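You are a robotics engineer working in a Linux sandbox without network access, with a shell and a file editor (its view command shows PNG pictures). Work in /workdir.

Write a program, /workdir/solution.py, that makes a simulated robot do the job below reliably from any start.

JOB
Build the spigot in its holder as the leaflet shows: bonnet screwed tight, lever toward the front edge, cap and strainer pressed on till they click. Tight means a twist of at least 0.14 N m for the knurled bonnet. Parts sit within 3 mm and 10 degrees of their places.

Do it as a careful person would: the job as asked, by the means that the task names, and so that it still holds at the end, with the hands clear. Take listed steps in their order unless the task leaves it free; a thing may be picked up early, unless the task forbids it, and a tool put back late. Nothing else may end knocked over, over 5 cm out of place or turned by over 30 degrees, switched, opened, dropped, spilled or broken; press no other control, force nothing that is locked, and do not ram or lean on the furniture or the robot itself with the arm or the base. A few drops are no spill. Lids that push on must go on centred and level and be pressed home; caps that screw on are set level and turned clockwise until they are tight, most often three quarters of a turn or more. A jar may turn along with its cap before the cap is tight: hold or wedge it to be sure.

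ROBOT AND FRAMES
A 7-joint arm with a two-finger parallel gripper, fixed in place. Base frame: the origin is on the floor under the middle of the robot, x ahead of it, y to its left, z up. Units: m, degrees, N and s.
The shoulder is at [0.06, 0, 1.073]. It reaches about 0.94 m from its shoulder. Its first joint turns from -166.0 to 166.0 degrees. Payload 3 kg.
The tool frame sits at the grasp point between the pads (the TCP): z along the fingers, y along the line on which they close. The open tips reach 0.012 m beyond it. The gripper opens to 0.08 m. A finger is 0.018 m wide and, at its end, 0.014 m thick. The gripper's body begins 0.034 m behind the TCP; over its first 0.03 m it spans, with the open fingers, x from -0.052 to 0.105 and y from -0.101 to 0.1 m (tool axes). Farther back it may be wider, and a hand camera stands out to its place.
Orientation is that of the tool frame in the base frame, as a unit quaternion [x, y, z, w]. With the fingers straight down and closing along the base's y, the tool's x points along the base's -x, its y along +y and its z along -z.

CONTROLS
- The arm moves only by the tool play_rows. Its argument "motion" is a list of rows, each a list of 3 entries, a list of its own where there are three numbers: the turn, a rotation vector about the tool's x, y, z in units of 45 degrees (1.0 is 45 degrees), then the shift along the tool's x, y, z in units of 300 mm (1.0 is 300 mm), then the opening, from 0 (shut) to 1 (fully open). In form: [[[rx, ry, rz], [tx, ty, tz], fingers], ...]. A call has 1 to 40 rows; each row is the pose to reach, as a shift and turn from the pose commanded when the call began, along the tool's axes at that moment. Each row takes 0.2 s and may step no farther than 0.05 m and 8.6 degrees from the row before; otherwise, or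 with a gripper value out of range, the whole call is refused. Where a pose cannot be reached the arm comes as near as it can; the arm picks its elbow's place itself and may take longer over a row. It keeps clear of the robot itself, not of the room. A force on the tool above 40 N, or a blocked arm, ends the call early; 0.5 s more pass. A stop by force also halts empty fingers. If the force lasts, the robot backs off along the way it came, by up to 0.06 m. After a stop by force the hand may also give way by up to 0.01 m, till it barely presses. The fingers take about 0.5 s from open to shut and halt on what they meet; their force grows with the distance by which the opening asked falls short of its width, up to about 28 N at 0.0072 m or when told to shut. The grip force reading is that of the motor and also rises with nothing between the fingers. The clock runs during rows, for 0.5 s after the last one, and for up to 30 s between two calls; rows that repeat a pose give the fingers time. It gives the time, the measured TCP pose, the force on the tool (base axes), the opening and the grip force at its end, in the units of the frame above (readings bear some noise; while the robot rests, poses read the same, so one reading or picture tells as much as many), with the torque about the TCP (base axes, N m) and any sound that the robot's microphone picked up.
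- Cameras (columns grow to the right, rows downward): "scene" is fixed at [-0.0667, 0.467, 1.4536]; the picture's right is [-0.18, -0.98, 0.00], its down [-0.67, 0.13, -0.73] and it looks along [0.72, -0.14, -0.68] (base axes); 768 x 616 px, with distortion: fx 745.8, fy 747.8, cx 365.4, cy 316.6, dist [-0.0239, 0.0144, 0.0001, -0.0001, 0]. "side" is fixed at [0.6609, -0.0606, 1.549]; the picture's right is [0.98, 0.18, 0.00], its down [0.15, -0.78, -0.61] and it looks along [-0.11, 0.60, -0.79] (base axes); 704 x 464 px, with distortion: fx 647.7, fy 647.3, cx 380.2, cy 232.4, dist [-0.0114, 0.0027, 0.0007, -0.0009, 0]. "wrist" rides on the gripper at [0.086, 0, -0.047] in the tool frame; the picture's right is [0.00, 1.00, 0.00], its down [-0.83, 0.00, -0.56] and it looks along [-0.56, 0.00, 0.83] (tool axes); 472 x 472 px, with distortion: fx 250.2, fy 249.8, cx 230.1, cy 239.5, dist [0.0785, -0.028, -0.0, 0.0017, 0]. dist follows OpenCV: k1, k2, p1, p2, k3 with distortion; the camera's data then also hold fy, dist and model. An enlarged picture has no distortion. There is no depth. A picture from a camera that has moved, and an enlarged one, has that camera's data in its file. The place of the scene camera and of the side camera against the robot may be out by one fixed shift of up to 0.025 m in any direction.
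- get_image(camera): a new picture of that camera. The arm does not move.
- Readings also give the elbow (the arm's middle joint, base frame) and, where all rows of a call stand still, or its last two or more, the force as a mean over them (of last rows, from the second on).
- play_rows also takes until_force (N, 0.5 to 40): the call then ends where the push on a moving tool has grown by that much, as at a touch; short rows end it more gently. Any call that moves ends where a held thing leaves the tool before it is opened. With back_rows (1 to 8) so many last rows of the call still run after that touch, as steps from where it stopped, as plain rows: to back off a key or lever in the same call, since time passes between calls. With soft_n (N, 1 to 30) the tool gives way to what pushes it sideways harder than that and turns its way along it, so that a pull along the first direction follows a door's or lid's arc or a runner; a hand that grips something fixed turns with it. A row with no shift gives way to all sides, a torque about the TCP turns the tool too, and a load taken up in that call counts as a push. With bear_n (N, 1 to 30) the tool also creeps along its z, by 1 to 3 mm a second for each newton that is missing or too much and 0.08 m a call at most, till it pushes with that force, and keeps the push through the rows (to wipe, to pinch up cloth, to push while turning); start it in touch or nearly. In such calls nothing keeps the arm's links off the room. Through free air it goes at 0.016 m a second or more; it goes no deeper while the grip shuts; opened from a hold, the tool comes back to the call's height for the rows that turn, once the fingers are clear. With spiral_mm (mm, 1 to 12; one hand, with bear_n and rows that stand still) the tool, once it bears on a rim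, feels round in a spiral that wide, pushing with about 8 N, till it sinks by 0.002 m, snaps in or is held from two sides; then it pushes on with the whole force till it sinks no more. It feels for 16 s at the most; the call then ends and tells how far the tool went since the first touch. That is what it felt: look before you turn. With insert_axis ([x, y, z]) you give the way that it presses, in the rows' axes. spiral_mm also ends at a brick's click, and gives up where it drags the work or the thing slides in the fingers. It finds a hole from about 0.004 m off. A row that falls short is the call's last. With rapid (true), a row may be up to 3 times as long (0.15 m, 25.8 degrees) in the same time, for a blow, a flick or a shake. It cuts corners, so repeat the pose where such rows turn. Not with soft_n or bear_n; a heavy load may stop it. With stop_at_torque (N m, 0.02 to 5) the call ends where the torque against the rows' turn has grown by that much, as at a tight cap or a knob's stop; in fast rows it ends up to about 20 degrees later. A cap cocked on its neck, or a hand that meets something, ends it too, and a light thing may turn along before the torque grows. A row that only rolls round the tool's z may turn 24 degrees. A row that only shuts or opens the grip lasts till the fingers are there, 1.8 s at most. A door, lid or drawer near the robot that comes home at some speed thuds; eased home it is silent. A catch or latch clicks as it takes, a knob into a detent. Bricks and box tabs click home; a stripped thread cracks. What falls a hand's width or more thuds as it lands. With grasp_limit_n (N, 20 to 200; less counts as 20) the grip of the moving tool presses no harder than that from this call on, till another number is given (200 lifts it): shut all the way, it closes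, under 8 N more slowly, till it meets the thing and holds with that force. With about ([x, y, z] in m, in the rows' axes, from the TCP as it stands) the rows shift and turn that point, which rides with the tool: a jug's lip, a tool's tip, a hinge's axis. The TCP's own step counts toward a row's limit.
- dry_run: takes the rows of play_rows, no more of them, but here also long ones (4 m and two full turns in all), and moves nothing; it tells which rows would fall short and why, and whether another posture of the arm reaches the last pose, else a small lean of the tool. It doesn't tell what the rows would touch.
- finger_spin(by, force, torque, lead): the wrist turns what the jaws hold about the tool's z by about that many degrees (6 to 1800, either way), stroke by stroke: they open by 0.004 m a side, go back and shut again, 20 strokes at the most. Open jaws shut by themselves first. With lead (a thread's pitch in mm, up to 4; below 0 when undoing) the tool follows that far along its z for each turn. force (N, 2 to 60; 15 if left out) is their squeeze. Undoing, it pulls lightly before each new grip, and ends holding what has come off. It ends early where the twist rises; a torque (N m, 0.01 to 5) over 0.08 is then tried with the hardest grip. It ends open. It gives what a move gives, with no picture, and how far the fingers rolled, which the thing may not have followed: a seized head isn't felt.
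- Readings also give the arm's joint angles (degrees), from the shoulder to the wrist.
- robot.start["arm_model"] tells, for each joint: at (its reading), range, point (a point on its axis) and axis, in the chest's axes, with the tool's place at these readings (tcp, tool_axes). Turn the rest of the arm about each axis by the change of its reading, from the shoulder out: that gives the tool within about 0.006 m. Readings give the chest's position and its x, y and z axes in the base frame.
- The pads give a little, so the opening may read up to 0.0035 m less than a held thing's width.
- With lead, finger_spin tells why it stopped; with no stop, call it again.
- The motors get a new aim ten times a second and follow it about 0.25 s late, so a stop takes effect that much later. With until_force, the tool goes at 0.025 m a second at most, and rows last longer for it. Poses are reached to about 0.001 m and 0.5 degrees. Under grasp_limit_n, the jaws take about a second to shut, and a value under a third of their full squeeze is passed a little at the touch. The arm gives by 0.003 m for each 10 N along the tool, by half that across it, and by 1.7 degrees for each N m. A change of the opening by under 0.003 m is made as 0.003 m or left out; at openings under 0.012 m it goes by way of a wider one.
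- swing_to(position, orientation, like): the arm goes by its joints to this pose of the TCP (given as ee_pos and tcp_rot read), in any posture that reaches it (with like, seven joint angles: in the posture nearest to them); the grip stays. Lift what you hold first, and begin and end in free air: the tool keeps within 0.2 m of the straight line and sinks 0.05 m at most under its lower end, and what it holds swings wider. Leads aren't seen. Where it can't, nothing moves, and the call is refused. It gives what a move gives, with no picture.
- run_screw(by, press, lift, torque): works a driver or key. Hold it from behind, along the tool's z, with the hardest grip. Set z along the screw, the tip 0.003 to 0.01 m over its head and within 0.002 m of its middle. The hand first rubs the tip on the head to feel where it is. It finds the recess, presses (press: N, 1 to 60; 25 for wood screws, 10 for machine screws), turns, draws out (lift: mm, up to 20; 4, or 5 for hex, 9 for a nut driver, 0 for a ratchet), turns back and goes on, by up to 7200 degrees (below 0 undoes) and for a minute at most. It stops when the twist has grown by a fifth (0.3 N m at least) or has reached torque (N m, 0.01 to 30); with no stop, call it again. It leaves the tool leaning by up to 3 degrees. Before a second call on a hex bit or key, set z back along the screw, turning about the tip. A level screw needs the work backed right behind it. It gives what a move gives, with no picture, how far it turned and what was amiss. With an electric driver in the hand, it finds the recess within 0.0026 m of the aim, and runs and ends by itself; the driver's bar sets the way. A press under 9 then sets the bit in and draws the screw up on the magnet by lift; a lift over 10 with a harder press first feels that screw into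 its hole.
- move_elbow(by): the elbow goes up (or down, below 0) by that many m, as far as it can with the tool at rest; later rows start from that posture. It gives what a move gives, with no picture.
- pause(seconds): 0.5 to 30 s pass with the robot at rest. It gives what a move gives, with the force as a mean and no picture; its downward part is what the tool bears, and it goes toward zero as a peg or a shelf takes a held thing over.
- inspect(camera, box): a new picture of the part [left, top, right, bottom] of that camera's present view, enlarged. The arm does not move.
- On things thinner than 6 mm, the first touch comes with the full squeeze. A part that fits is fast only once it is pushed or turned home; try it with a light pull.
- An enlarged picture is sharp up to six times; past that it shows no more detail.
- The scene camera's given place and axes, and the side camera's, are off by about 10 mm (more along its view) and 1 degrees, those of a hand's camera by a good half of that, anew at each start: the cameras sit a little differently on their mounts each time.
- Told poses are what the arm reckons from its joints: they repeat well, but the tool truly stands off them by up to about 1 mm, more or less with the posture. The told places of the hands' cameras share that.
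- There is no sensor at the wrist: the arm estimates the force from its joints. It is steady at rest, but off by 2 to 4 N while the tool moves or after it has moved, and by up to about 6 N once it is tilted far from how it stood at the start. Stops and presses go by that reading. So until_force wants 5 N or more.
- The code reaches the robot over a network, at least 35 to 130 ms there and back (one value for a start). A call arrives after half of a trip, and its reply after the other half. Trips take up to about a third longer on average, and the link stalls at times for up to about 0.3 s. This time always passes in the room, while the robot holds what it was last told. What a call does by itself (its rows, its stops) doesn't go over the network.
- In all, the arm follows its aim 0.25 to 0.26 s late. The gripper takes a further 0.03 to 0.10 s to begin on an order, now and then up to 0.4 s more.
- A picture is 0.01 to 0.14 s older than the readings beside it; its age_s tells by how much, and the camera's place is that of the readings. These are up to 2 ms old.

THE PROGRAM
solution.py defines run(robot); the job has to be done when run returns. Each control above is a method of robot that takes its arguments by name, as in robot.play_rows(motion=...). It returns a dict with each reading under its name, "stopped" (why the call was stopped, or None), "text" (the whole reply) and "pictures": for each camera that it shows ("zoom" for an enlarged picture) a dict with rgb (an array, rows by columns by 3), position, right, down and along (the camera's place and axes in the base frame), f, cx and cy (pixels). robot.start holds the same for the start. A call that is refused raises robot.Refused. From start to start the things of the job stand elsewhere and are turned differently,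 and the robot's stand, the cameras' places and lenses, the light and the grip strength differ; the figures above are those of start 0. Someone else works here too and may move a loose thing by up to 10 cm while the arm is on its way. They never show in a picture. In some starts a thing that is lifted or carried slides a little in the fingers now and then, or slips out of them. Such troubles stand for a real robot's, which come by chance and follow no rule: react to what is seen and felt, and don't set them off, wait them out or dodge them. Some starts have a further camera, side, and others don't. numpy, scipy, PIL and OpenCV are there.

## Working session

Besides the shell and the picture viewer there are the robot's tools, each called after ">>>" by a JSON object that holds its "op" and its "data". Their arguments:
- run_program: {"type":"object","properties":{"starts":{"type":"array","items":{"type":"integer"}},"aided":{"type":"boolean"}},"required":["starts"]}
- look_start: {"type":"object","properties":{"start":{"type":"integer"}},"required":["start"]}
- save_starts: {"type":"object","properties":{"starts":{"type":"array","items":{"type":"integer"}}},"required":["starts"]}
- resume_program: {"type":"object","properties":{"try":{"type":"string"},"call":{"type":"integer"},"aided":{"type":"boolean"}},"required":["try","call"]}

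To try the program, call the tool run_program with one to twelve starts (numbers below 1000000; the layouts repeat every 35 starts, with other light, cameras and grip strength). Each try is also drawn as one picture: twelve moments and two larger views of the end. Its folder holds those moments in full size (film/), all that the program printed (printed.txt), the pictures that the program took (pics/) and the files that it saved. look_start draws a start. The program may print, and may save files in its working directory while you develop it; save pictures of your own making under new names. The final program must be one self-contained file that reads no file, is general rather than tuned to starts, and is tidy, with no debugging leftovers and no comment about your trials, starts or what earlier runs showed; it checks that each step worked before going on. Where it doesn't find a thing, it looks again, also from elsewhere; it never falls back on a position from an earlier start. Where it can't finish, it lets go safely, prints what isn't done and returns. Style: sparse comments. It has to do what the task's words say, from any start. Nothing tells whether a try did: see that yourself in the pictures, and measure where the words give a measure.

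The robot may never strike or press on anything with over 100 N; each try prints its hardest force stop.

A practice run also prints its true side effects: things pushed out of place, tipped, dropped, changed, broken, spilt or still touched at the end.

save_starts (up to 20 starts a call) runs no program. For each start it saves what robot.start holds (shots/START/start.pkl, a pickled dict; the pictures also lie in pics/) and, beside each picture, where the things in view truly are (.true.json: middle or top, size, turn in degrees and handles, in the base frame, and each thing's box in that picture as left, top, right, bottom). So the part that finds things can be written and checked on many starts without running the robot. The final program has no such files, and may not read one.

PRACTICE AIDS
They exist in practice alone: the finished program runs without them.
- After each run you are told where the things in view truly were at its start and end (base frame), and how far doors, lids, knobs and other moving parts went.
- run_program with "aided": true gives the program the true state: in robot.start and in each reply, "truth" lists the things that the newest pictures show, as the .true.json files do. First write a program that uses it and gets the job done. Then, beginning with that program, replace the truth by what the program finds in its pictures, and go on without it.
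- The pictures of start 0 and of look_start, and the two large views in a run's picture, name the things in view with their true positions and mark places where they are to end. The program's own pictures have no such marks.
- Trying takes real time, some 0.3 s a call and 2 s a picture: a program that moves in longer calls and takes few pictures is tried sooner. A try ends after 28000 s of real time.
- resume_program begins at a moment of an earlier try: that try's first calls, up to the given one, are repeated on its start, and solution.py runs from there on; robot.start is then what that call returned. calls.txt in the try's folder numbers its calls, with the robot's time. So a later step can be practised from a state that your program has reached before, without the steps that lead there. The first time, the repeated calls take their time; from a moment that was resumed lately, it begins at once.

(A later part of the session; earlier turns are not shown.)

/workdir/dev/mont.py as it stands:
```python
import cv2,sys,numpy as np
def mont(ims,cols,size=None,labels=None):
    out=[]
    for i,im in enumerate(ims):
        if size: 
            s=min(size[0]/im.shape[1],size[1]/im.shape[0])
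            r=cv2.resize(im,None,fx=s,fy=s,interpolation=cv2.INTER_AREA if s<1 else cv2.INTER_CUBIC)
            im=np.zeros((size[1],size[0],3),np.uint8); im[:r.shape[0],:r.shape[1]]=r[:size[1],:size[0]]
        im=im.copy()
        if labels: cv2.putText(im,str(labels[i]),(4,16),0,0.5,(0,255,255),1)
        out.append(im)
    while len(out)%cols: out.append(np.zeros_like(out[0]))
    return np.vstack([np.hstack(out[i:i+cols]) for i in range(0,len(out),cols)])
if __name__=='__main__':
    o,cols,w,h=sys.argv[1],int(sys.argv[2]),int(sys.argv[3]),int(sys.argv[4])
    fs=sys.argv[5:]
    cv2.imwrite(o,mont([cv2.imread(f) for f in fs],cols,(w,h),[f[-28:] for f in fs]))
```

>>> {"op": "run_program", "data": {"starts": [0], "aided": true}}

```text
start 0: the program ran to its end; ended at 1 s after 8 calls; force stops 0; side effects: none; picture: runs/003_start0/film.png
truly, at the start (base frame, m): spigot body middle [0.444, 0.559, 0.758], turned 1.0 degrees; valve liner middle [0.666, 0.426, 0.755], turned 46.0 degrees; valve core middle [0.471, 0.409, 0.773], turned 50.0 degrees; stem seal middle [0.716, 0.389, 0.755], turned -30.0 degrees; spigot lever middle [0.52, 0.323, 0.746], turned -6.0 degrees; shank gasket middle [0.688, 0.341, 0.762], turned -120.0 degrees; knurled bonnet middle [0.524, 0.61, 0.75], turned -38.0 degrees; stem cap middle [0.528, 0.395, 0.748], turned -14.0 degrees; mesh strainer middle [0.663, 0.289, 0.757], turned 136.0 degrees
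truly, at the end (base frame, m): spigot body middle [0.444, 0.559, 0.758], turned 1.0 degrees; valve liner middle [0.666, 0.426, 0.755], turned 46.0 degrees; valve core middle [0.471, 0.409, 0.773], turned 50.0 degrees; stem seal middle [0.716, 0.389, 0.755], turned -30.0 degrees; spigot lever middle [0.52, 0.323, 0.746], turned -6.0 degrees; shank gasket middle [0.688, 0.341, 0.762], turned -120.0 degrees; knurled bonnet middle [0.524, 0.61, 0.75], turned -38.0 degrees; stem cap middle [0.528, 0.395, 0.748], turned -14.0 degrees; mesh strainer middle [0.663, 0.289, 0.757], turned 136.0 degrees
{'position': array([ 0.6609, -0.0606,  1.549 ]), 'right': array([0.9828, 0.1846, 0.    ]), 'down': array([ 0.1459, -0.7766, -0.6128]), 'along': array([-0.1131,  0.6023, -0.7902]), 'f': 2693.7, 'cx': -64.7, 'cy': 970.5, 'age_s': 0.032} (461, 704, 3)
{'position': array([ 0.6609, -0.0606,  1.549 ]), 'right': array([0.9828, 0.1846, 0.    ]), 'down': array([ 0.1459, -0.7766, -0.6128]), 'along': array([-0.1131,  0.6023, -0.7902]), 'f': 2275.0, 'cx': -466.1, 'cy': 750.9, 'age_s': 0.025} (461, 704, 3)
{'position': array([ 0.6609, -0.0606,  1.549 ]), 'right': array([0.9828, 0.1846, 0.    ]), 'down': array([ 0.1459, -0.7766, -0.6128]), 'along': array([-0.1131,  0.6023, -0.7902]), 'f': 2476.5, 'cx': 26.8, 'cy': 622.9, 'age_s': 0.018} (461, 704, 3)
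{'position': array([ 0.6609, -0.0606,  1.549 ]), 'right': array([0.9828, 0.1846, 0.    ]), 'down': array([ 0.1459, -0.7766, -0.6128]), 'along': array([-0.1131,  0.6023, -0.7902]), 'f': 1650.6, 'cx': -184.7, 'cy': 313.7, 'age_s': 0.022} (461, 704, 3)
{'position': array([ 0.6609, -0.0606,  1.549 ]), 'right': array([0.9828, 0.1846, 0.    ]), 'down': array([ 0.1459, -0.7766, -0.6128]), 'along': array([-0.1131,  0.6023, -0.7902]), 'f': 2710.6, 'cx': 227.0, 'cy': 51.8, 'age_s': 0.025} (461, 704, 3)
{'position': array([ 0.6609, -0.0606,  1.549 ]), 'right': array([0.9828, 0.1846, 0.    ]), 'down': array([ 0.1459, -0.7766, -0.6128]), 'along': array([-0.1131,  0.6023, -0.7902]), 'f': 3726.8, 'cx': 583.3, 'cy': 359.3, 'age_s': 0.018} (461, 704, 3)
{'position': array([ 0.6609, -0.0606,  1.549 ]), 'right': array([0.9828, 0.1846, 0.    ]), 'down': array([ 0.1459, -0.7766, -0.6128]), 'along': array([-0.1131,  0.6023, -0.7902]), 'f': 2127.3, 'cx': 105.8, 'cy': -156.6, 'age_s': 0.045} (461, 704, 3)
{'position': array([ 0.6609, -0.0606,  1.549 ]), 'right': array([0.9828, 0.1846, 0.    ]), 'down': array([ 0.1459, -0.7766, -0.6128]), 'along': array([-0.1131,  0.6023, -0.7902]), 'f': 2293.2, 'cx': 511.8, 'cy': -97.8, 'age_s': 0.015} (461, 704, 3)
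3.54 times; it has an f, cx and cy of its own
['Refused', 'start']
```

```bash
cd /workdir; ls -R runs | head -50; python3 dev/mont.py v/m1.png 2 900 590 runs/003_start0/pics/00[1-4]*.png; python3 dev/mont.py v/m2.png 2 900 590 runs/003_start0/pics/00[5-8]*.png
```

```text
runs:
003_start0

runs/003_start0:
calls.txt
film
film.png
pics
printed.txt
solution.py

runs/003_start0/film:
00_0s.png
01_0s.png
02_0s.png
03_0s.png
04_0s.png
05_0s.png
06_1s.png
07_1s.png
08_1s.png
09_1s.png
10_1s.png
11_1s.png

runs/003_start0/pics:
000_scene.json
000_scene.png
000_side.json
000_side.png
000_wrist.json
000_wrist.png
001_zoom.json
001_zoom.png
002_zoom.json
002_zoom.png
003_zoom.json
003_zoom.png
004_zoom.json
004_zoom.png
005_zoom.json
005_zoom.png
006_zoom.json
006_zoom.png
007_zoom.json
007_zoom.png
008_zoom.json
008_zoom.png
```

View /workdir/v/m1.png

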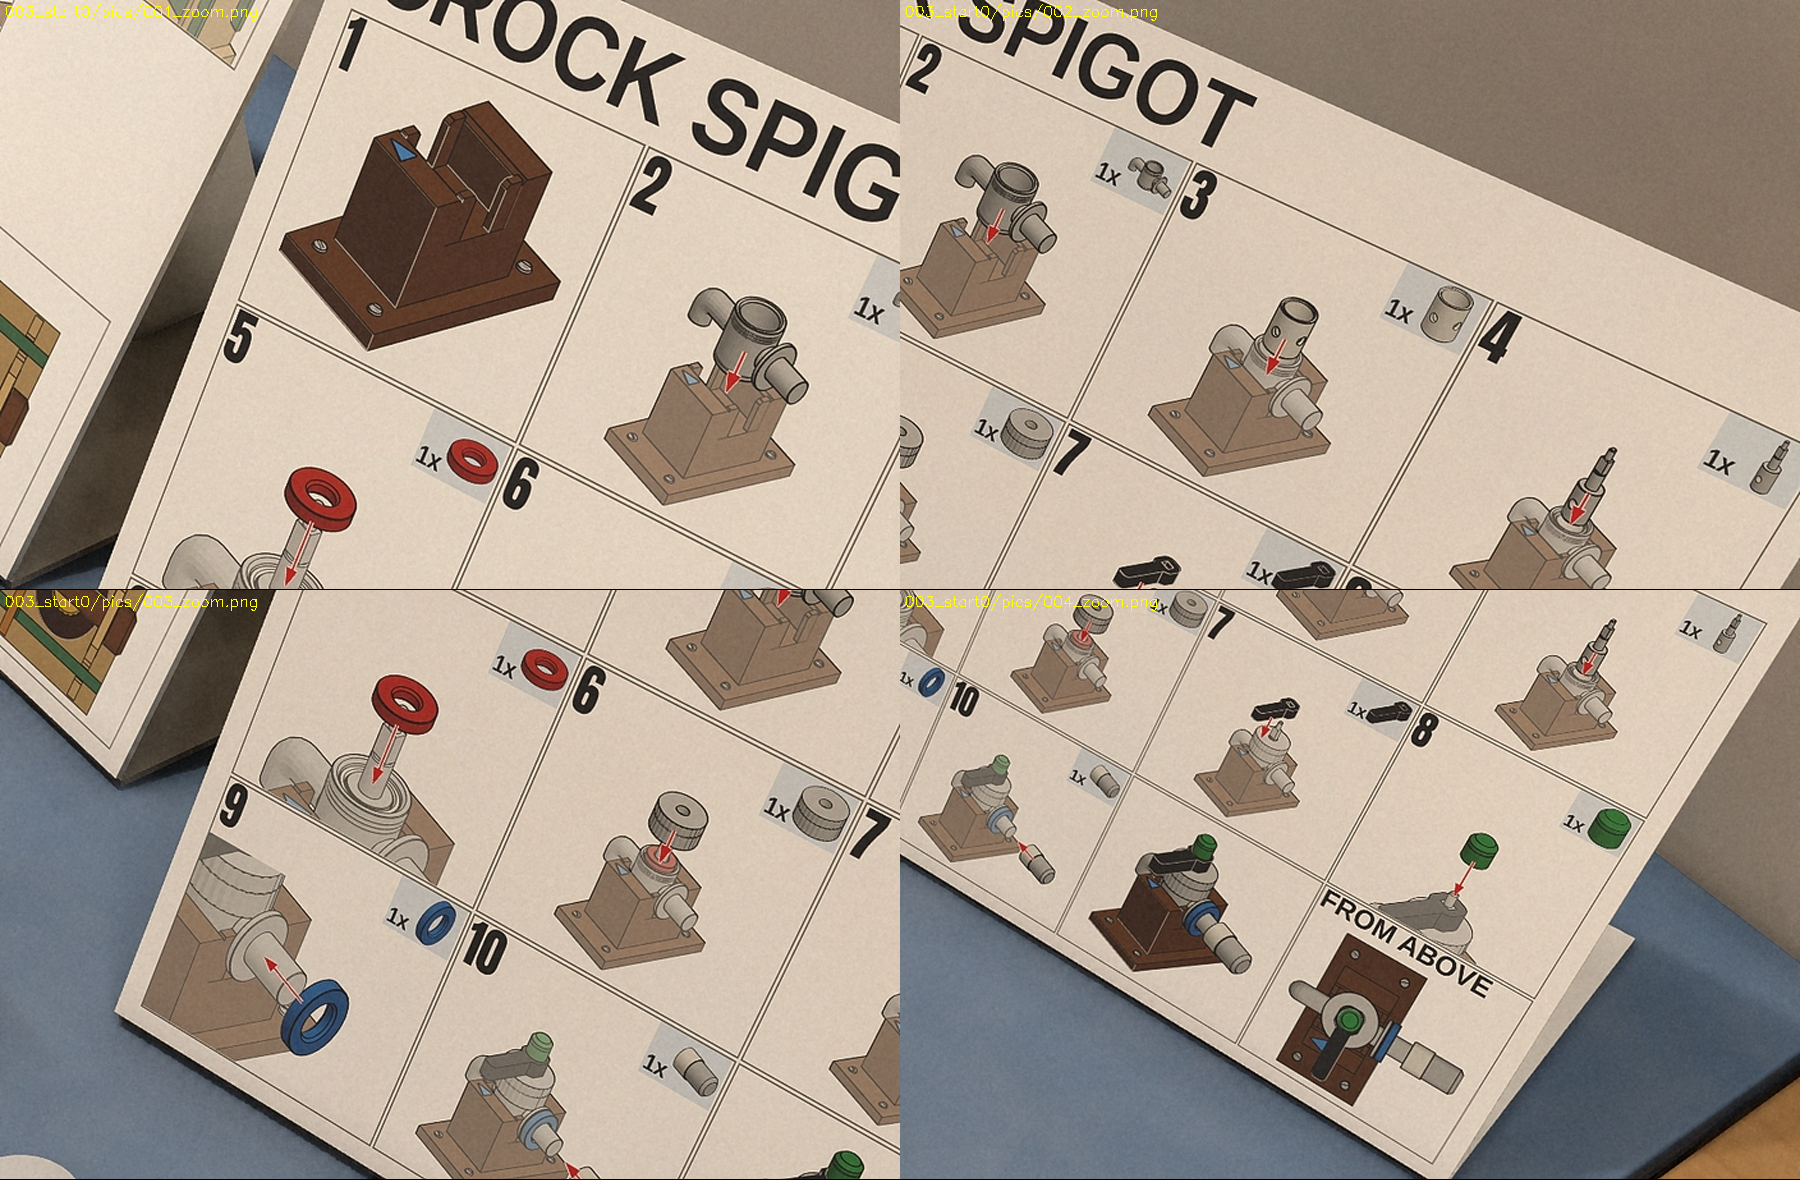

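View /workdir/v/m2.png

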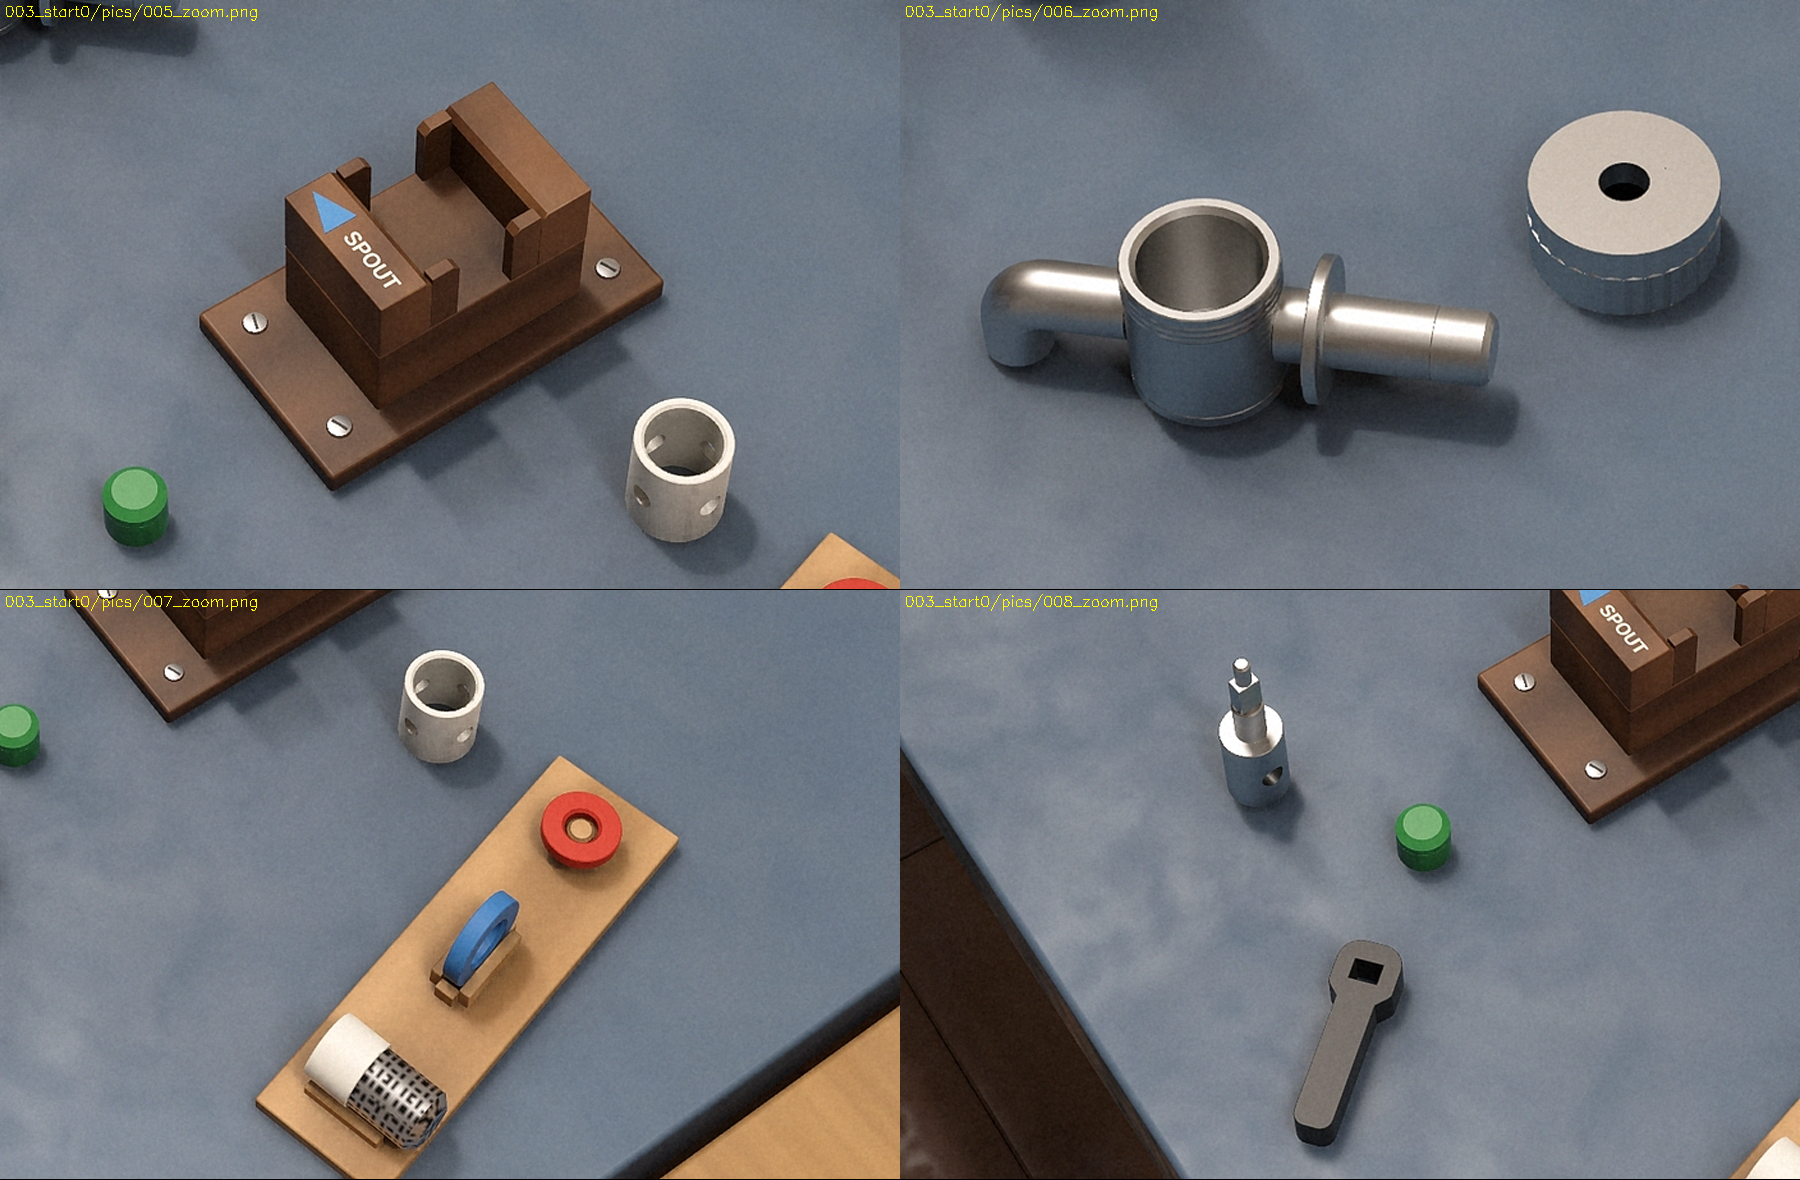

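View /workdir/runs/003_start0/film.png

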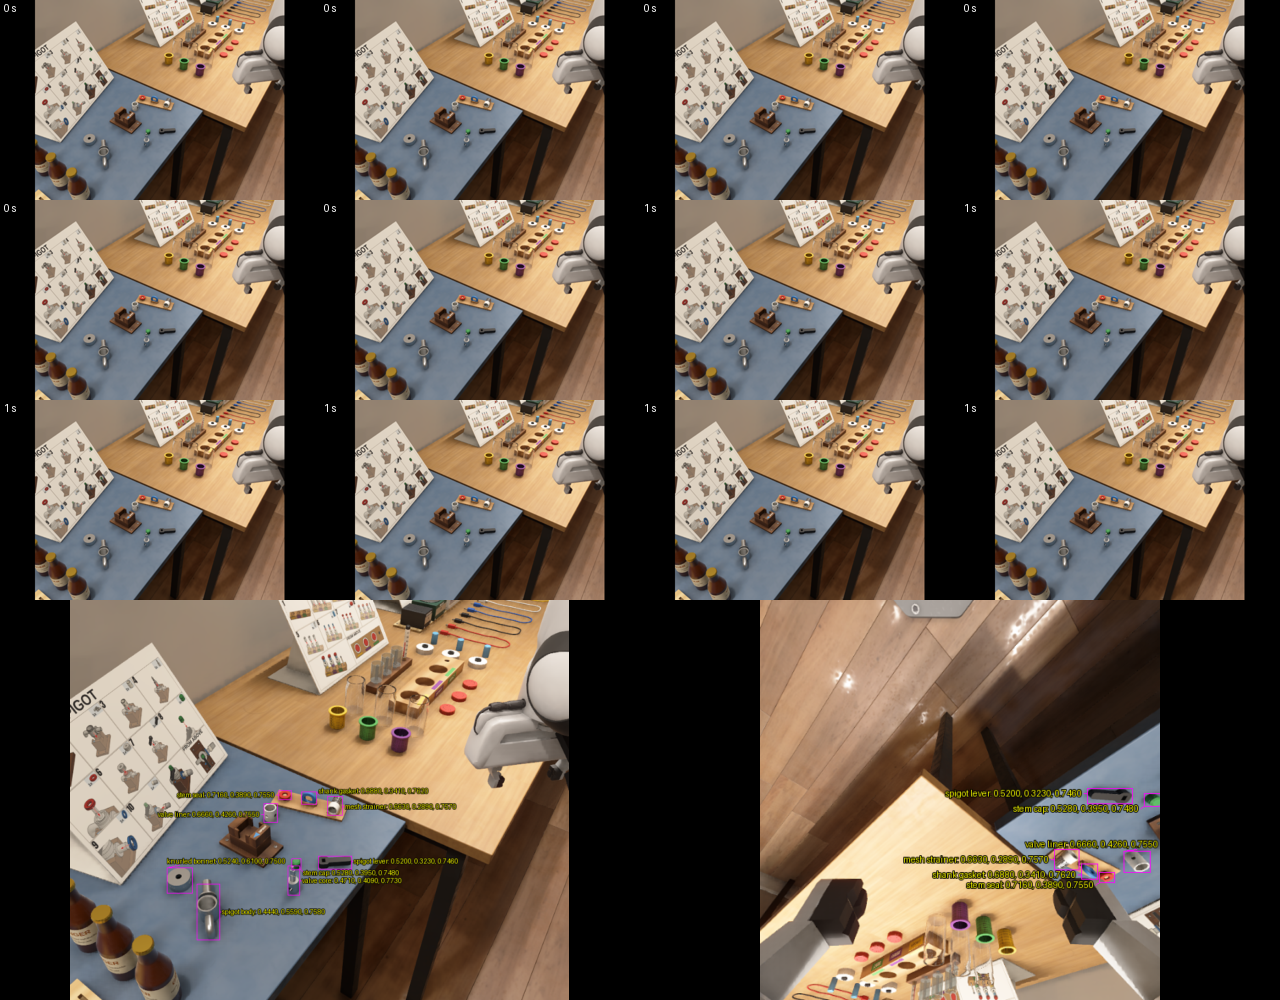

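```bash
cd /workdir; python3 - <<'E'
import json,glob
seen={}
for f in glob.glob('shots/*/pics/*.true.json'):
    d=json.load(open(f))
    for k in d:
        if k not in('things','time_s'): print(f,k,d[k])
    for t in d['things']: seen.setdefault(t['name'],t)
for n,t in seen.items(): print(t)
E
cat runs/003_start0/calls.txt; cat runs/003_start0/pics/001_zoom.json; ls /workdir/shots | wc -l
```

```text
{'name': 'spigot body', 'centre': [0.257, 0.546, 0.758], 'size': [0.1, 0.034, 0.036], 'yaw': 146.0, 'tilt': 0, 'foot_top_z': [0.74, 0.776], 'box': [348, 164, 426, 226]}
{'name': 'valve liner', 'centre': [0.497, 0.438, 0.755], 'size': [0.026, 0.026, 0.03], 'yaw': -149.0, 'tilt': 0, 'foot_top_z': [0.74, 0.77], 'box': [274, 305, 290, 327]}
{'name': 'valve core', 'centre': [0.545, 0.731, 0.773], 'size': [0.02, 0.02, 0.066], 'yaw': -152.0, 'tilt': 0, 'foot_top_z': [0.74, 0.806], 'box': [422, 325, 454, 360]}
{'name': 'stem seal', 'centre': [0.578, 0.659, 0.755], 'size': [0.026, 0.026, 0.005], 'yaw': -20.0, 'tilt': 0, 'foot_top_z': [0.753, 0.758], 'box': [381, 339, 395, 349]}
{'name': 'spigot lever', 'centre': [0.423, 0.487, 0.746], 'size': [0.02, 0.062, 0.012], 'yaw': 26.0, 'tilt': 0, 'foot_top_z': [0.74, 0.752], 'box': [295, 273, 333, 294]}
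{'name': 'shank gasket', 'centre': [0.56, 0.607, 0.762], 'size': [0.032, 0.032, 0.006], 'yaw': -110.0, 'tilt': 90, 'foot_top_z': [0.745, 0.779], 'box': [357, 334, 375, 349]}
{'name': 'knurled bonnet', 'centre': [0.347, 0.607, 0.75], 'size': [0.042, 0.042, 0.02], 'yaw': 176.0, 'tilt': 0, 'foot_top_z': [0.74, 0.76], 'box': [385, 235, 423, 265]}
{'name': 'stem cap', 'centre': [0.546, 0.422, 0.748], 'size': [0.017, 0.017, 0.015], 'yaw': 66.0, 'tilt': 0, 'foot_top_z': [0.74, 0.755], 'box': [266, 323, 275, 334]}
{'name': 'mesh strainer', 'centre': [0.545, 0.552, 0.757], 'size': [0.023, 0.023, 0.04], 'yaw': 147.0, 'tilt': 93, 'foot_top_z': [0.745, 0.77], 'box': [328, 322, 350, 344]}
{'name': 'gift bottle', 'centre': [0.123, 0.515, 0.812], 'size': [0.052, 0.051, 0.145], 'yaw': -25.0, 'tilt': 0, 'foot_top_z': [0.74, 0.885], 'box': [366, 39, 476, 117]}
{'name': 'carrying handle', 'centre': [-0.045, 0.476, 0.761], 'size': [0.024, 0.024, 0.22], 'yaw': 90.0, 'tilt': 90, 'foot_top_z': [0.747, 0.775], 'box': [370, -5, 399, 1]}
{'name': 'handle rest', 'centre': [-0.045, 0.475, 0.749], 'size': [0.15, 0.034, 0.019], 'yaw': 0.0, 'tilt': 0, 'foot_top_z': [0.74, 0.759]}
{'name': 'carrier base', 'centre': [-0.095, 0.545, 0.746], 'size': [0.216, 0.092, 0.012], 'yaw': 0.0, 'tilt': 0, 'foot_top_z': [0.74, 0.752], 'box': [296, -5, 434, 184]}
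{'name': 'handle knob', 'centre': [-0.155, 0.65, 0.75], 'size': [0.024, 0.024, 0.02], 'yaw': 0.0, 'tilt': 0, 'foot_top_z': [0.74, 0.76], 'box': [470, 6, 476, 29]}
{'name': 'parts rest', 'centre': [0.61, 0.286, 0.748], 'size': [0.048, 0.16, 0.016], 'yaw': -56.0, 'tilt': 0, 'foot_top_z': [0.74, 0.756], 'box': [269, 242, 336, 314]}
{'name': 'berry infuser', 'centre': [0.785, -0.127, 0.763], 'size': [0.048, 0.046, 0.047], 'yaw': -45.0, 'tilt': 0, 'foot_top_z': [0.74, 0.787], 'box': [167, 298, 194, 331]}
{'name': 'spigot leaflet', 'centre': [0.334, 0.773, 0.873], 'size': [0.42, 0.193, 0.265], 'yaw': -6.0, 'tilt': 0, 'foot_top_z': [0.74, 1.005], 'box': [368, 29, 476, 300]}
1 0.1 s inspect
2 0.1 s inspect
3 0.2 s inspect
4 0.3 s inspect
5 0.3 s inspect
6 0.4 s inspect
7 0.5 s inspect
8 0.5 s inspect
{"position": [0.6609, -0.0606, 1.549], "right": [0.9828, 0.1846, 0.0], "down": [0.1459, -0.7766, -0.6128], "along": [-0.1131, 0.6023, -0.7902], "f": 2693.7, "cx": -64.7, "cy": 970.5, "age_s": 0.032}35
```

```bash
cd /workdir; cat > solution.py <<'E'
import numpy as np, time, pickle, os
from scipy.spatial.transform import Rotation as Rot
def pose(r): return np.array(r['ee_pos']), Rot.from_quat(r['tcp_rot']).as_matrix()
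class A:
    def __init__(s,robot): s.robot=robot; s.r=robot.start; s.g=1.0
    def move(s,p,R,g=None,**kw):
        if g is not None: s.g=g
        p0,R0=pose(s.r)
        d=R0.T@(np.array(p)-p0); w=Rot.from_matrix(R0.T@R).as_rotvec(degrees=True)
        n=int(max(1,np.ceil(np.linalg.norm(d)/0.04),np.ceil(np.linalg.norm(w)/8)))
        rows=[[list(w*k/n/45),list(d*k/n/0.3),s.g] for k in range(1,n+1)]
        t=time.time()
        s.r=s.robot.play_rows(motion=rows,**kw)
        p1,R1=pose(s.r)
        print('move',n,'err mm',np.round((p1-p)*1000,2),np.round(Rot.from_matrix(R1.T@R).as_rotvec(degrees=True),2),s.r['stopped'],round(time.time()-t,2),list(s.r['pictures']))
        return s.r
def down(yaw,tilt=0):
    return (Rot.from_euler('z',yaw,degrees=True)*Rot.from_euler('y',180-tilt,degrees=True)).as_matrix()
def run(robot):
    print(os.getcwd(), os.listdir('.'))
    a=A(robot)
    r=a.move([0.45,0.3,1.0],down(45))
    print(r['text']); print({k:v for k,v in r.items() if k not in('text','pictures')})
    r=a.move([0.45,0.3,1.0],down(45))
    t=time.time(); r=robot.get_image(camera='wrist'); print(time.time()-t, r['text'], list(r))
    r=a.move([0.50,0.38,0.9],down(45))
    robot.get_image(camera='wrist')
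    robot.get_image(camera='side')
    robot.get_image(camera='scene')
    t=time.time(); r=robot.inspect(camera='wrist',box=[0,300,160,460]); print(time.time()-t,r['text'],list(r),r['pictures']['zoom']['rgb'].shape)
    r=a.move([0.50,0.38,0.9],down(45),0.3)
    r=a.move([0.50,0.38,0.9],down(45),0.3)
    robot.get_image(camera='wrist')
    r=robot.inspect(camera='wrist',box=[150,300,310,460])
    r=a.move([0.50,0.38,0.9],down(45),0.0)
    r=a.move([0.50,0.38,0.9],down(45),0.0)
    print(r['text'])
    r=robot.inspect(camera='wrist',box=[150,300,310,460])
    r=robot.inspect(camera='wrist',box=[200,330,260,390]);print(r['text'])
    r=robot.dry_run(motion=[[[0,0,0],[-1.5,0,0],1]]); print(r)
    for yaw in (0,90,-90):
        r=a.move([0.45,0.33,0.9],down(yaw),1.0)
        r=robot.get_image(camera='scene')
        c=r['pictures']['scene']; d=np.array([0.45,0.33,0.98])-c['position']
        u=c['cx']+c['f']*d@c['right']/(d@c['along']); v=c['cy']+c['f']*d@c['down']/(d@c['along'])
        try: robot.inspect(camera='scene',box=[int(u-190),int(v-150),int(u+190),int(v+150)])
        except robot.Refused as e: print(e)
        if yaw==90: a.move([0.45,0.33,0.9],down(0),1.0)
E
```

```text
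(no output)
```

>>> {"op": "run_program", "data": {"starts": [0]}}

```text
start 0: the program ran to its end; ended at 20 s after 27 calls; force stops 0; side effects: none; picture: runs/004_start0/film.png
truly, at the start (base frame, m): spigot body middle [0.444, 0.559, 0.758], turned 1.0 degrees; valve liner middle [0.666, 0.426, 0.755], turned 46.0 degrees; valve core middle [0.471, 0.409, 0.773], turned 50.0 degrees; stem seal middle [0.716, 0.389, 0.755], turned -30.0 degrees; spigot lever middle [0.52, 0.323, 0.746], turned -6.0 degrees; shank gasket middle [0.688, 0.341, 0.762], turned -120.0 degrees; knurled bonnet middle [0.524, 0.61, 0.75], turned -38.0 degrees; stem cap middle [0.528, 0.395, 0.748], turned -14.0 degrees; mesh strainer middle [0.663, 0.289, 0.757], turned 136.0 degrees
truly, at the end (base frame, m): spigot body middle [0.444, 0.559, 0.758], turned 1.0 degrees; valve liner middle [0.666, 0.426, 0.755], turned 46.0 degrees; valve core middle [0.471, 0.409, 0.773], turned 50.0 degrees; stem seal middle [0.716, 0.389, 0.755], turned -30.0 degrees; spigot lever middle [0.52, 0.323, 0.746], turned -6.0 degrees; shank gasket middle [0.688, 0.341, 0.762], turned -120.0 degrees; knurled bonnet middle [0.524, 0.61, 0.75], turned -38.0 degrees; stem cap middle [0.528, 0.395, 0.748], turned -14.0 degrees; mesh strainer middle [0.663, 0.289, 0.757], turned 136.0 degrees; parts rest middle [0.688, 0.34, 0.748], turned -30.0 degrees; gift bottle middle [0.31, 0.631, 0.812], turned -70.0 degrees; gift bottle middle [0.37, 0.691, 0.812], turned -45.0 degrees; gift bottle middle [0.43, 0.751, 0.812], turned -20.0 degrees
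0.923, 0.001, 0.0]
wrist_force: [0.9, -1.4, -1.9]
moment: [0.1, -0.01, -0.01]
opening: 0.08
grasp_force: 0.1
joint angles: [27.5, -4.2, 9.9, 134.8, 1.1, 49.4, -8.5]
elbow: [0.105, 0.0392, 1.3941]
joints allow a turn about the tool's z of: [120.0, -200.0]
chest position: [0.0001, 0.0001, 1.0729]
chest axes: [[1.0, 0.0001, 0.0], [-0.0001, 1.0, 0.0], [0.0, 0.0, 1.0]]
{'stopped': None, 'time_s': 1.9, 'ee_pos': [0.4503, 0.3002, 0.9996], 'tcp_rot': [-0.384, 0.923, 0.001, 0.0], 'wrist_force': [0.9, -1.4, -1.9], 'moment': [0.1, -0.01, -0.01], 'opening': 0.08, 'grasp_force': 0.1, 'joint angles': [27.5, -4.2, 9.9, 134.8, 1.1, 49.4, -8.5], 'elbow': [0.105, 0.0392, 1.3941], "joints allow a turn about the tool's z of": [120.0, -200.0], 'chest position': [0.0001, 0.0001, 1.0729], 'chest axes': [[1.0, 0.0001, 0.0], [-0.0001, 1.0, 0.0], [0.0, 0.0, 1.0]]}
move 1 err mm [ 0.6 -0.7  0.7] [0.11 0.04 0.13] None 0.39 []
0.759207010269165 taken ['stopped', 'text', 'taken', 'pictures']
move 4 err mm [-0.1  0.  -0.6] [-0.19 -0.45 -0.44] None 0.72 []
0.6215989589691162 3.08 times; it has an f, cx and cy of its own ['stopped', 'text', '3.08 times; it has an f, cx and cy of its own', 'pictures'] (472, 472, 3)
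move 1 err mm [-0.3 -0.2  0.4] [0.06 0.15 0.03] None 0.65 []
move 1 err mm [ 0.9 -0.6 -0.9] [0.06 0.15 0.03] None 0.41 []
move 1 err mm [0.1 0.8 0.2] [0.06 0.15 0.03] None 0.63 []
move 1 err mm [-0.3 -0.1  0.2] [-0.23 -0.34  0.03] None 0.41 []
time_s: 8.7
ee_pos: [0.4997, 0.3799, 0.9002]
tcp_rot: [-0.383, 0.924, -0.003, -0.002]
wrist_force: [1.3, -1.9, -0.4]
moment: [0.08, 0.13, 0.08]
opening: 0.0
grasp_force: 21.6
joint angles: [30.2, 19.4, 10.8, 120.2, -5.7, 41.2, -0.3]
elbow: [0.2089, 0.105, 1.344]
joints allow a turn about the tool's z of: [130.0, -240.0]
chest position: [0.0001, 0.0, 1.0729]
chest axes: [[1.0, 0.0, 0.0], [0.0, 1.0, 0.0], [0.0, 0.0, 1.0]]
7.96 times; it has an f, cx and cy of its own
{'stopped': None, 'text': 'would fall short: row 1 (row 1: the arm is stretched; short by 0.224 m and 0.0 degrees; no clear posture reaches the last pose from here)', 'would fall short': 'row 1 (row 1: the arm is stretched; short by 0.224 m and 0.0 degrees; no clear posture reaches the last pose from here)', 'pictures': {}}
move 6 err mm [ 0.  -0.3 -0.4] [ 0.34  0.34 -0.23] None 0.86 []
move 12 err mm [-0.2  0.5  0.4] [-0.   -0.32  0.4 ] None 1.16 []
move 12 err mm [-0.1  0.2  0.3] [-0.11 -0.11 -0.46] None 1.14 []
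move 12 err mm [-0.2 -0.6 -0.9] [ 0.08 -0.41  0.32] None 1.29 []
```

```bash
cd /workdir; head -12 runs/004_start0/printed.txt; ls runs/004_start0/pics/*.png; P=runs/004_start0/pics; python3 dev/mont.py v/m1.png 4 472 472 $(ls $P/*.png | tail -n +4)
```

```text
/workdir/runs/004_start0 ['.link', 'solution.py', 'printed.txt', 'pics']
move 6 err mm [ 0.3  0.2 -0.4] [0.11 0.04 0.18] None 1.01 []
time_s: 1.9
ee_pos: [0.4503, 0.3002, 0.9996]
tcp_rot: [-0.384, 0.923, 0.001, 0.0]
wrist_force: [0.9, -1.4, -1.9]
moment: [0.1, -0.01, -0.01]
opening: 0.08
grasp_force: 0.1
joint angles: [27.5, -4.2, 9.9, 134.8, 1.1, 49.4, -8.5]
elbow: [0.105, 0.0392, 1.3941]
joints allow a turn about the tool's z of: [120.0, -200.0]
runs/004_start0/pics/000_scene.png
runs/004_start0/pics/000_side.png
runs/004_start0/pics/000_wrist.png
runs/004_start0/pics/003_wrist.png
runs/004_start0/pics/005_wrist.png
runs/004_start0/pics/006_side.png
runs/004_start0/pics/007_scene.png
runs/004_start0/pics/008_zoom.png
runs/004_start0/pics/011_wrist.png
runs/004_start0/pics/012_zoom.png
runs/004_start0/pics/015_zoom.png
runs/004_start0/pics/016_zoom.png
runs/004_start0/pics/020_scene.png
runs/004_start0/pics/021_zoom.png
runs/004_start0/pics/023_scene.png
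runs/004_start0/pics/024_zoom.png
runs/004_start0/pics/028_scene.png
runs/004_start0/pics/029_zoom.png
```

View /workdir/v/m1.png

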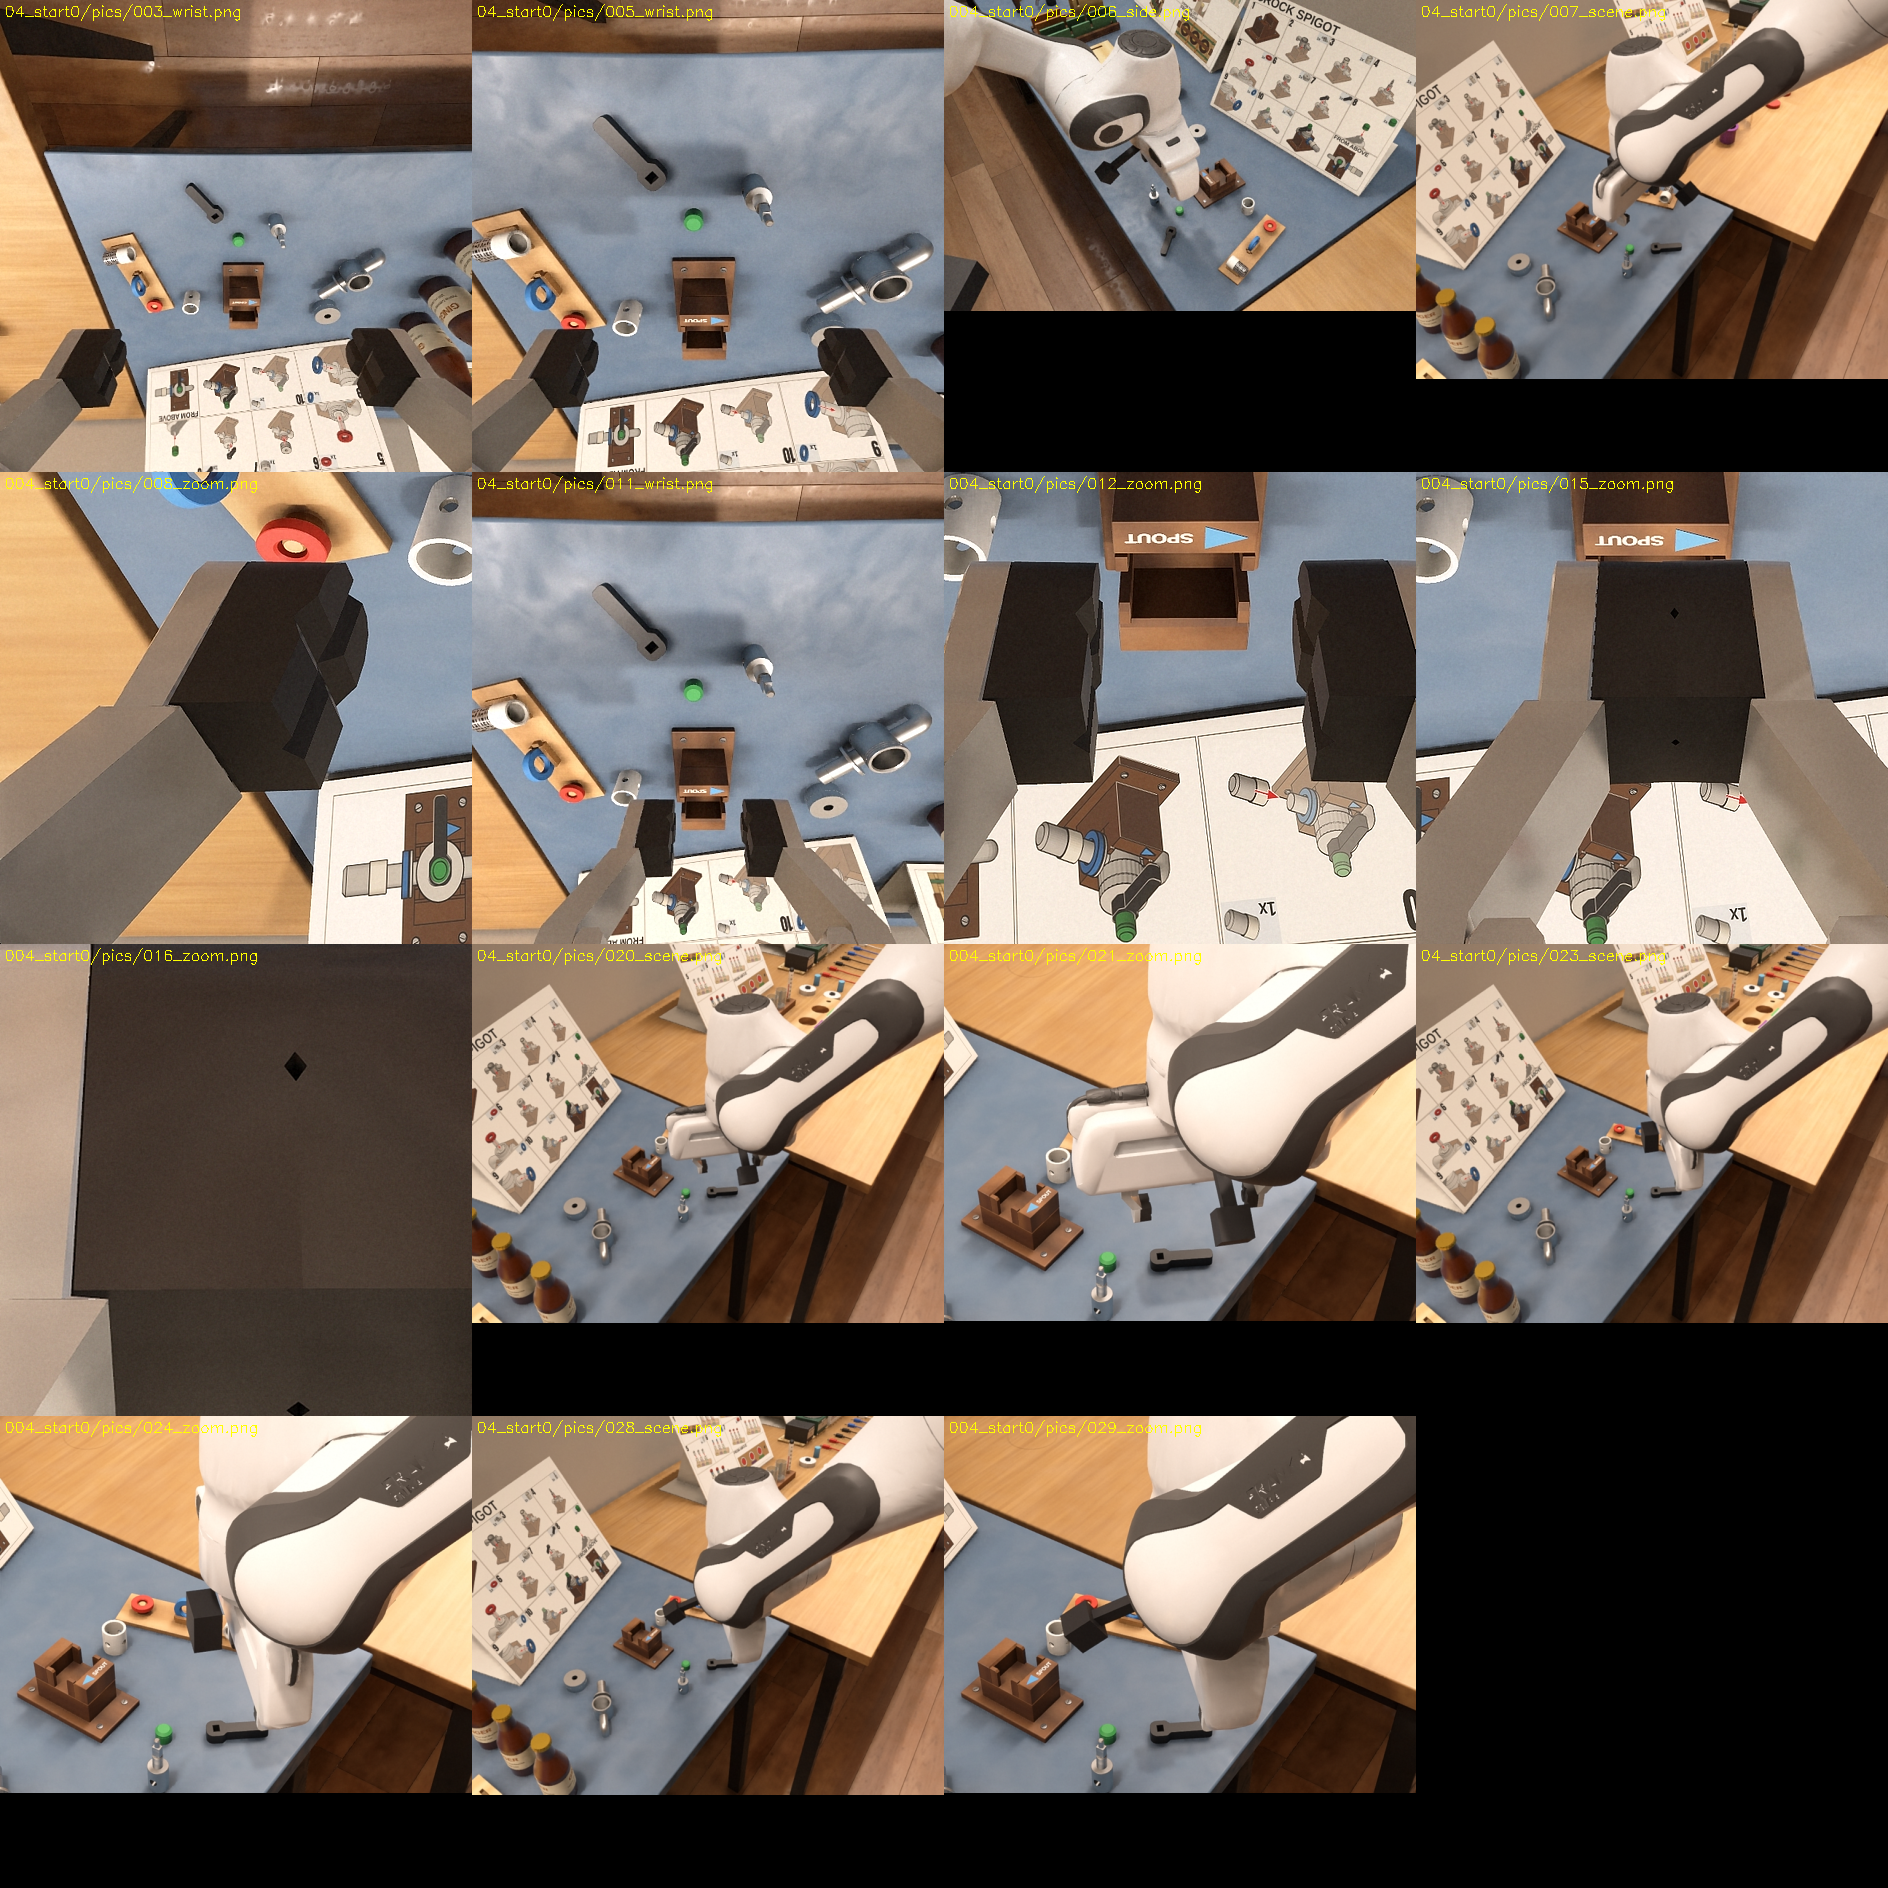

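```bash
cd /workdir; python3 - <<'E'
s=open('solution.py').read()
s=s[:s.index('def run(robot)')]+'''
def run(robot):
    a=A(robot)
    r=a.move([0.50,0.38,0.9],down(45))
    p0,R0=pose(r)
    def rows(m,tag,**kw):
        r=robot.play_rows(motion=m,**kw)
        p,R=pose(r)
        print(tag,np.round(R0.T@(p-p0)*1000,1),np.round(Rot.from_matrix(R0.T@R).as_rotvec(degrees=True),2),r['wrist_force'],r['time_s'])
    z=[[0,0,0],[0,0,0],1]
    for i in range(4): rows([z],'zero')
    for i in range(2): rows([z]*5,'zero5')
    for i in range(2):
        r=robot.pause(seconds=1);p,R=pose(r);print('pause',np.round(R0.T@(p-p0)*1000,1),r['wrist_force'])
    for i in range(6): rows([[[0,0,0],[0.0003/0.3,0,0],1]],'x+.3')
    for i in range(6): rows([[[0,0,0],[-0.0003/0.3,0,0],1]]*3,'x-.3 x3')
    for i in range(4): rows([[[0,0,0],[0,0.001/0.3,0],1]]*3,'y+1 x3')
    for i in range(4): rows([[[0,0,0],[0,0,k*0.002/0.3],1] for k in range(1,6)],'z+10')
    for i in range(4): rows([[[0,0,0],[0,0,-k*0.002/0.3],1] for k in range(1,6)],'z-10',until_force=8)
    for i in range(4): rows([[[0.3/45,0,0],[0,0,0],1]],'rx.3')
    for i in range(3):
        r=robot.inspect(camera='wrist',box=[200,200,280,280]); c=r['pictures']['zoom']; print({k:v for k,v in c.items() if k!='rgb'})
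    print(r['text'])
'''
open('solution.py','w').write(s)
E
```

```text
(no output)
```

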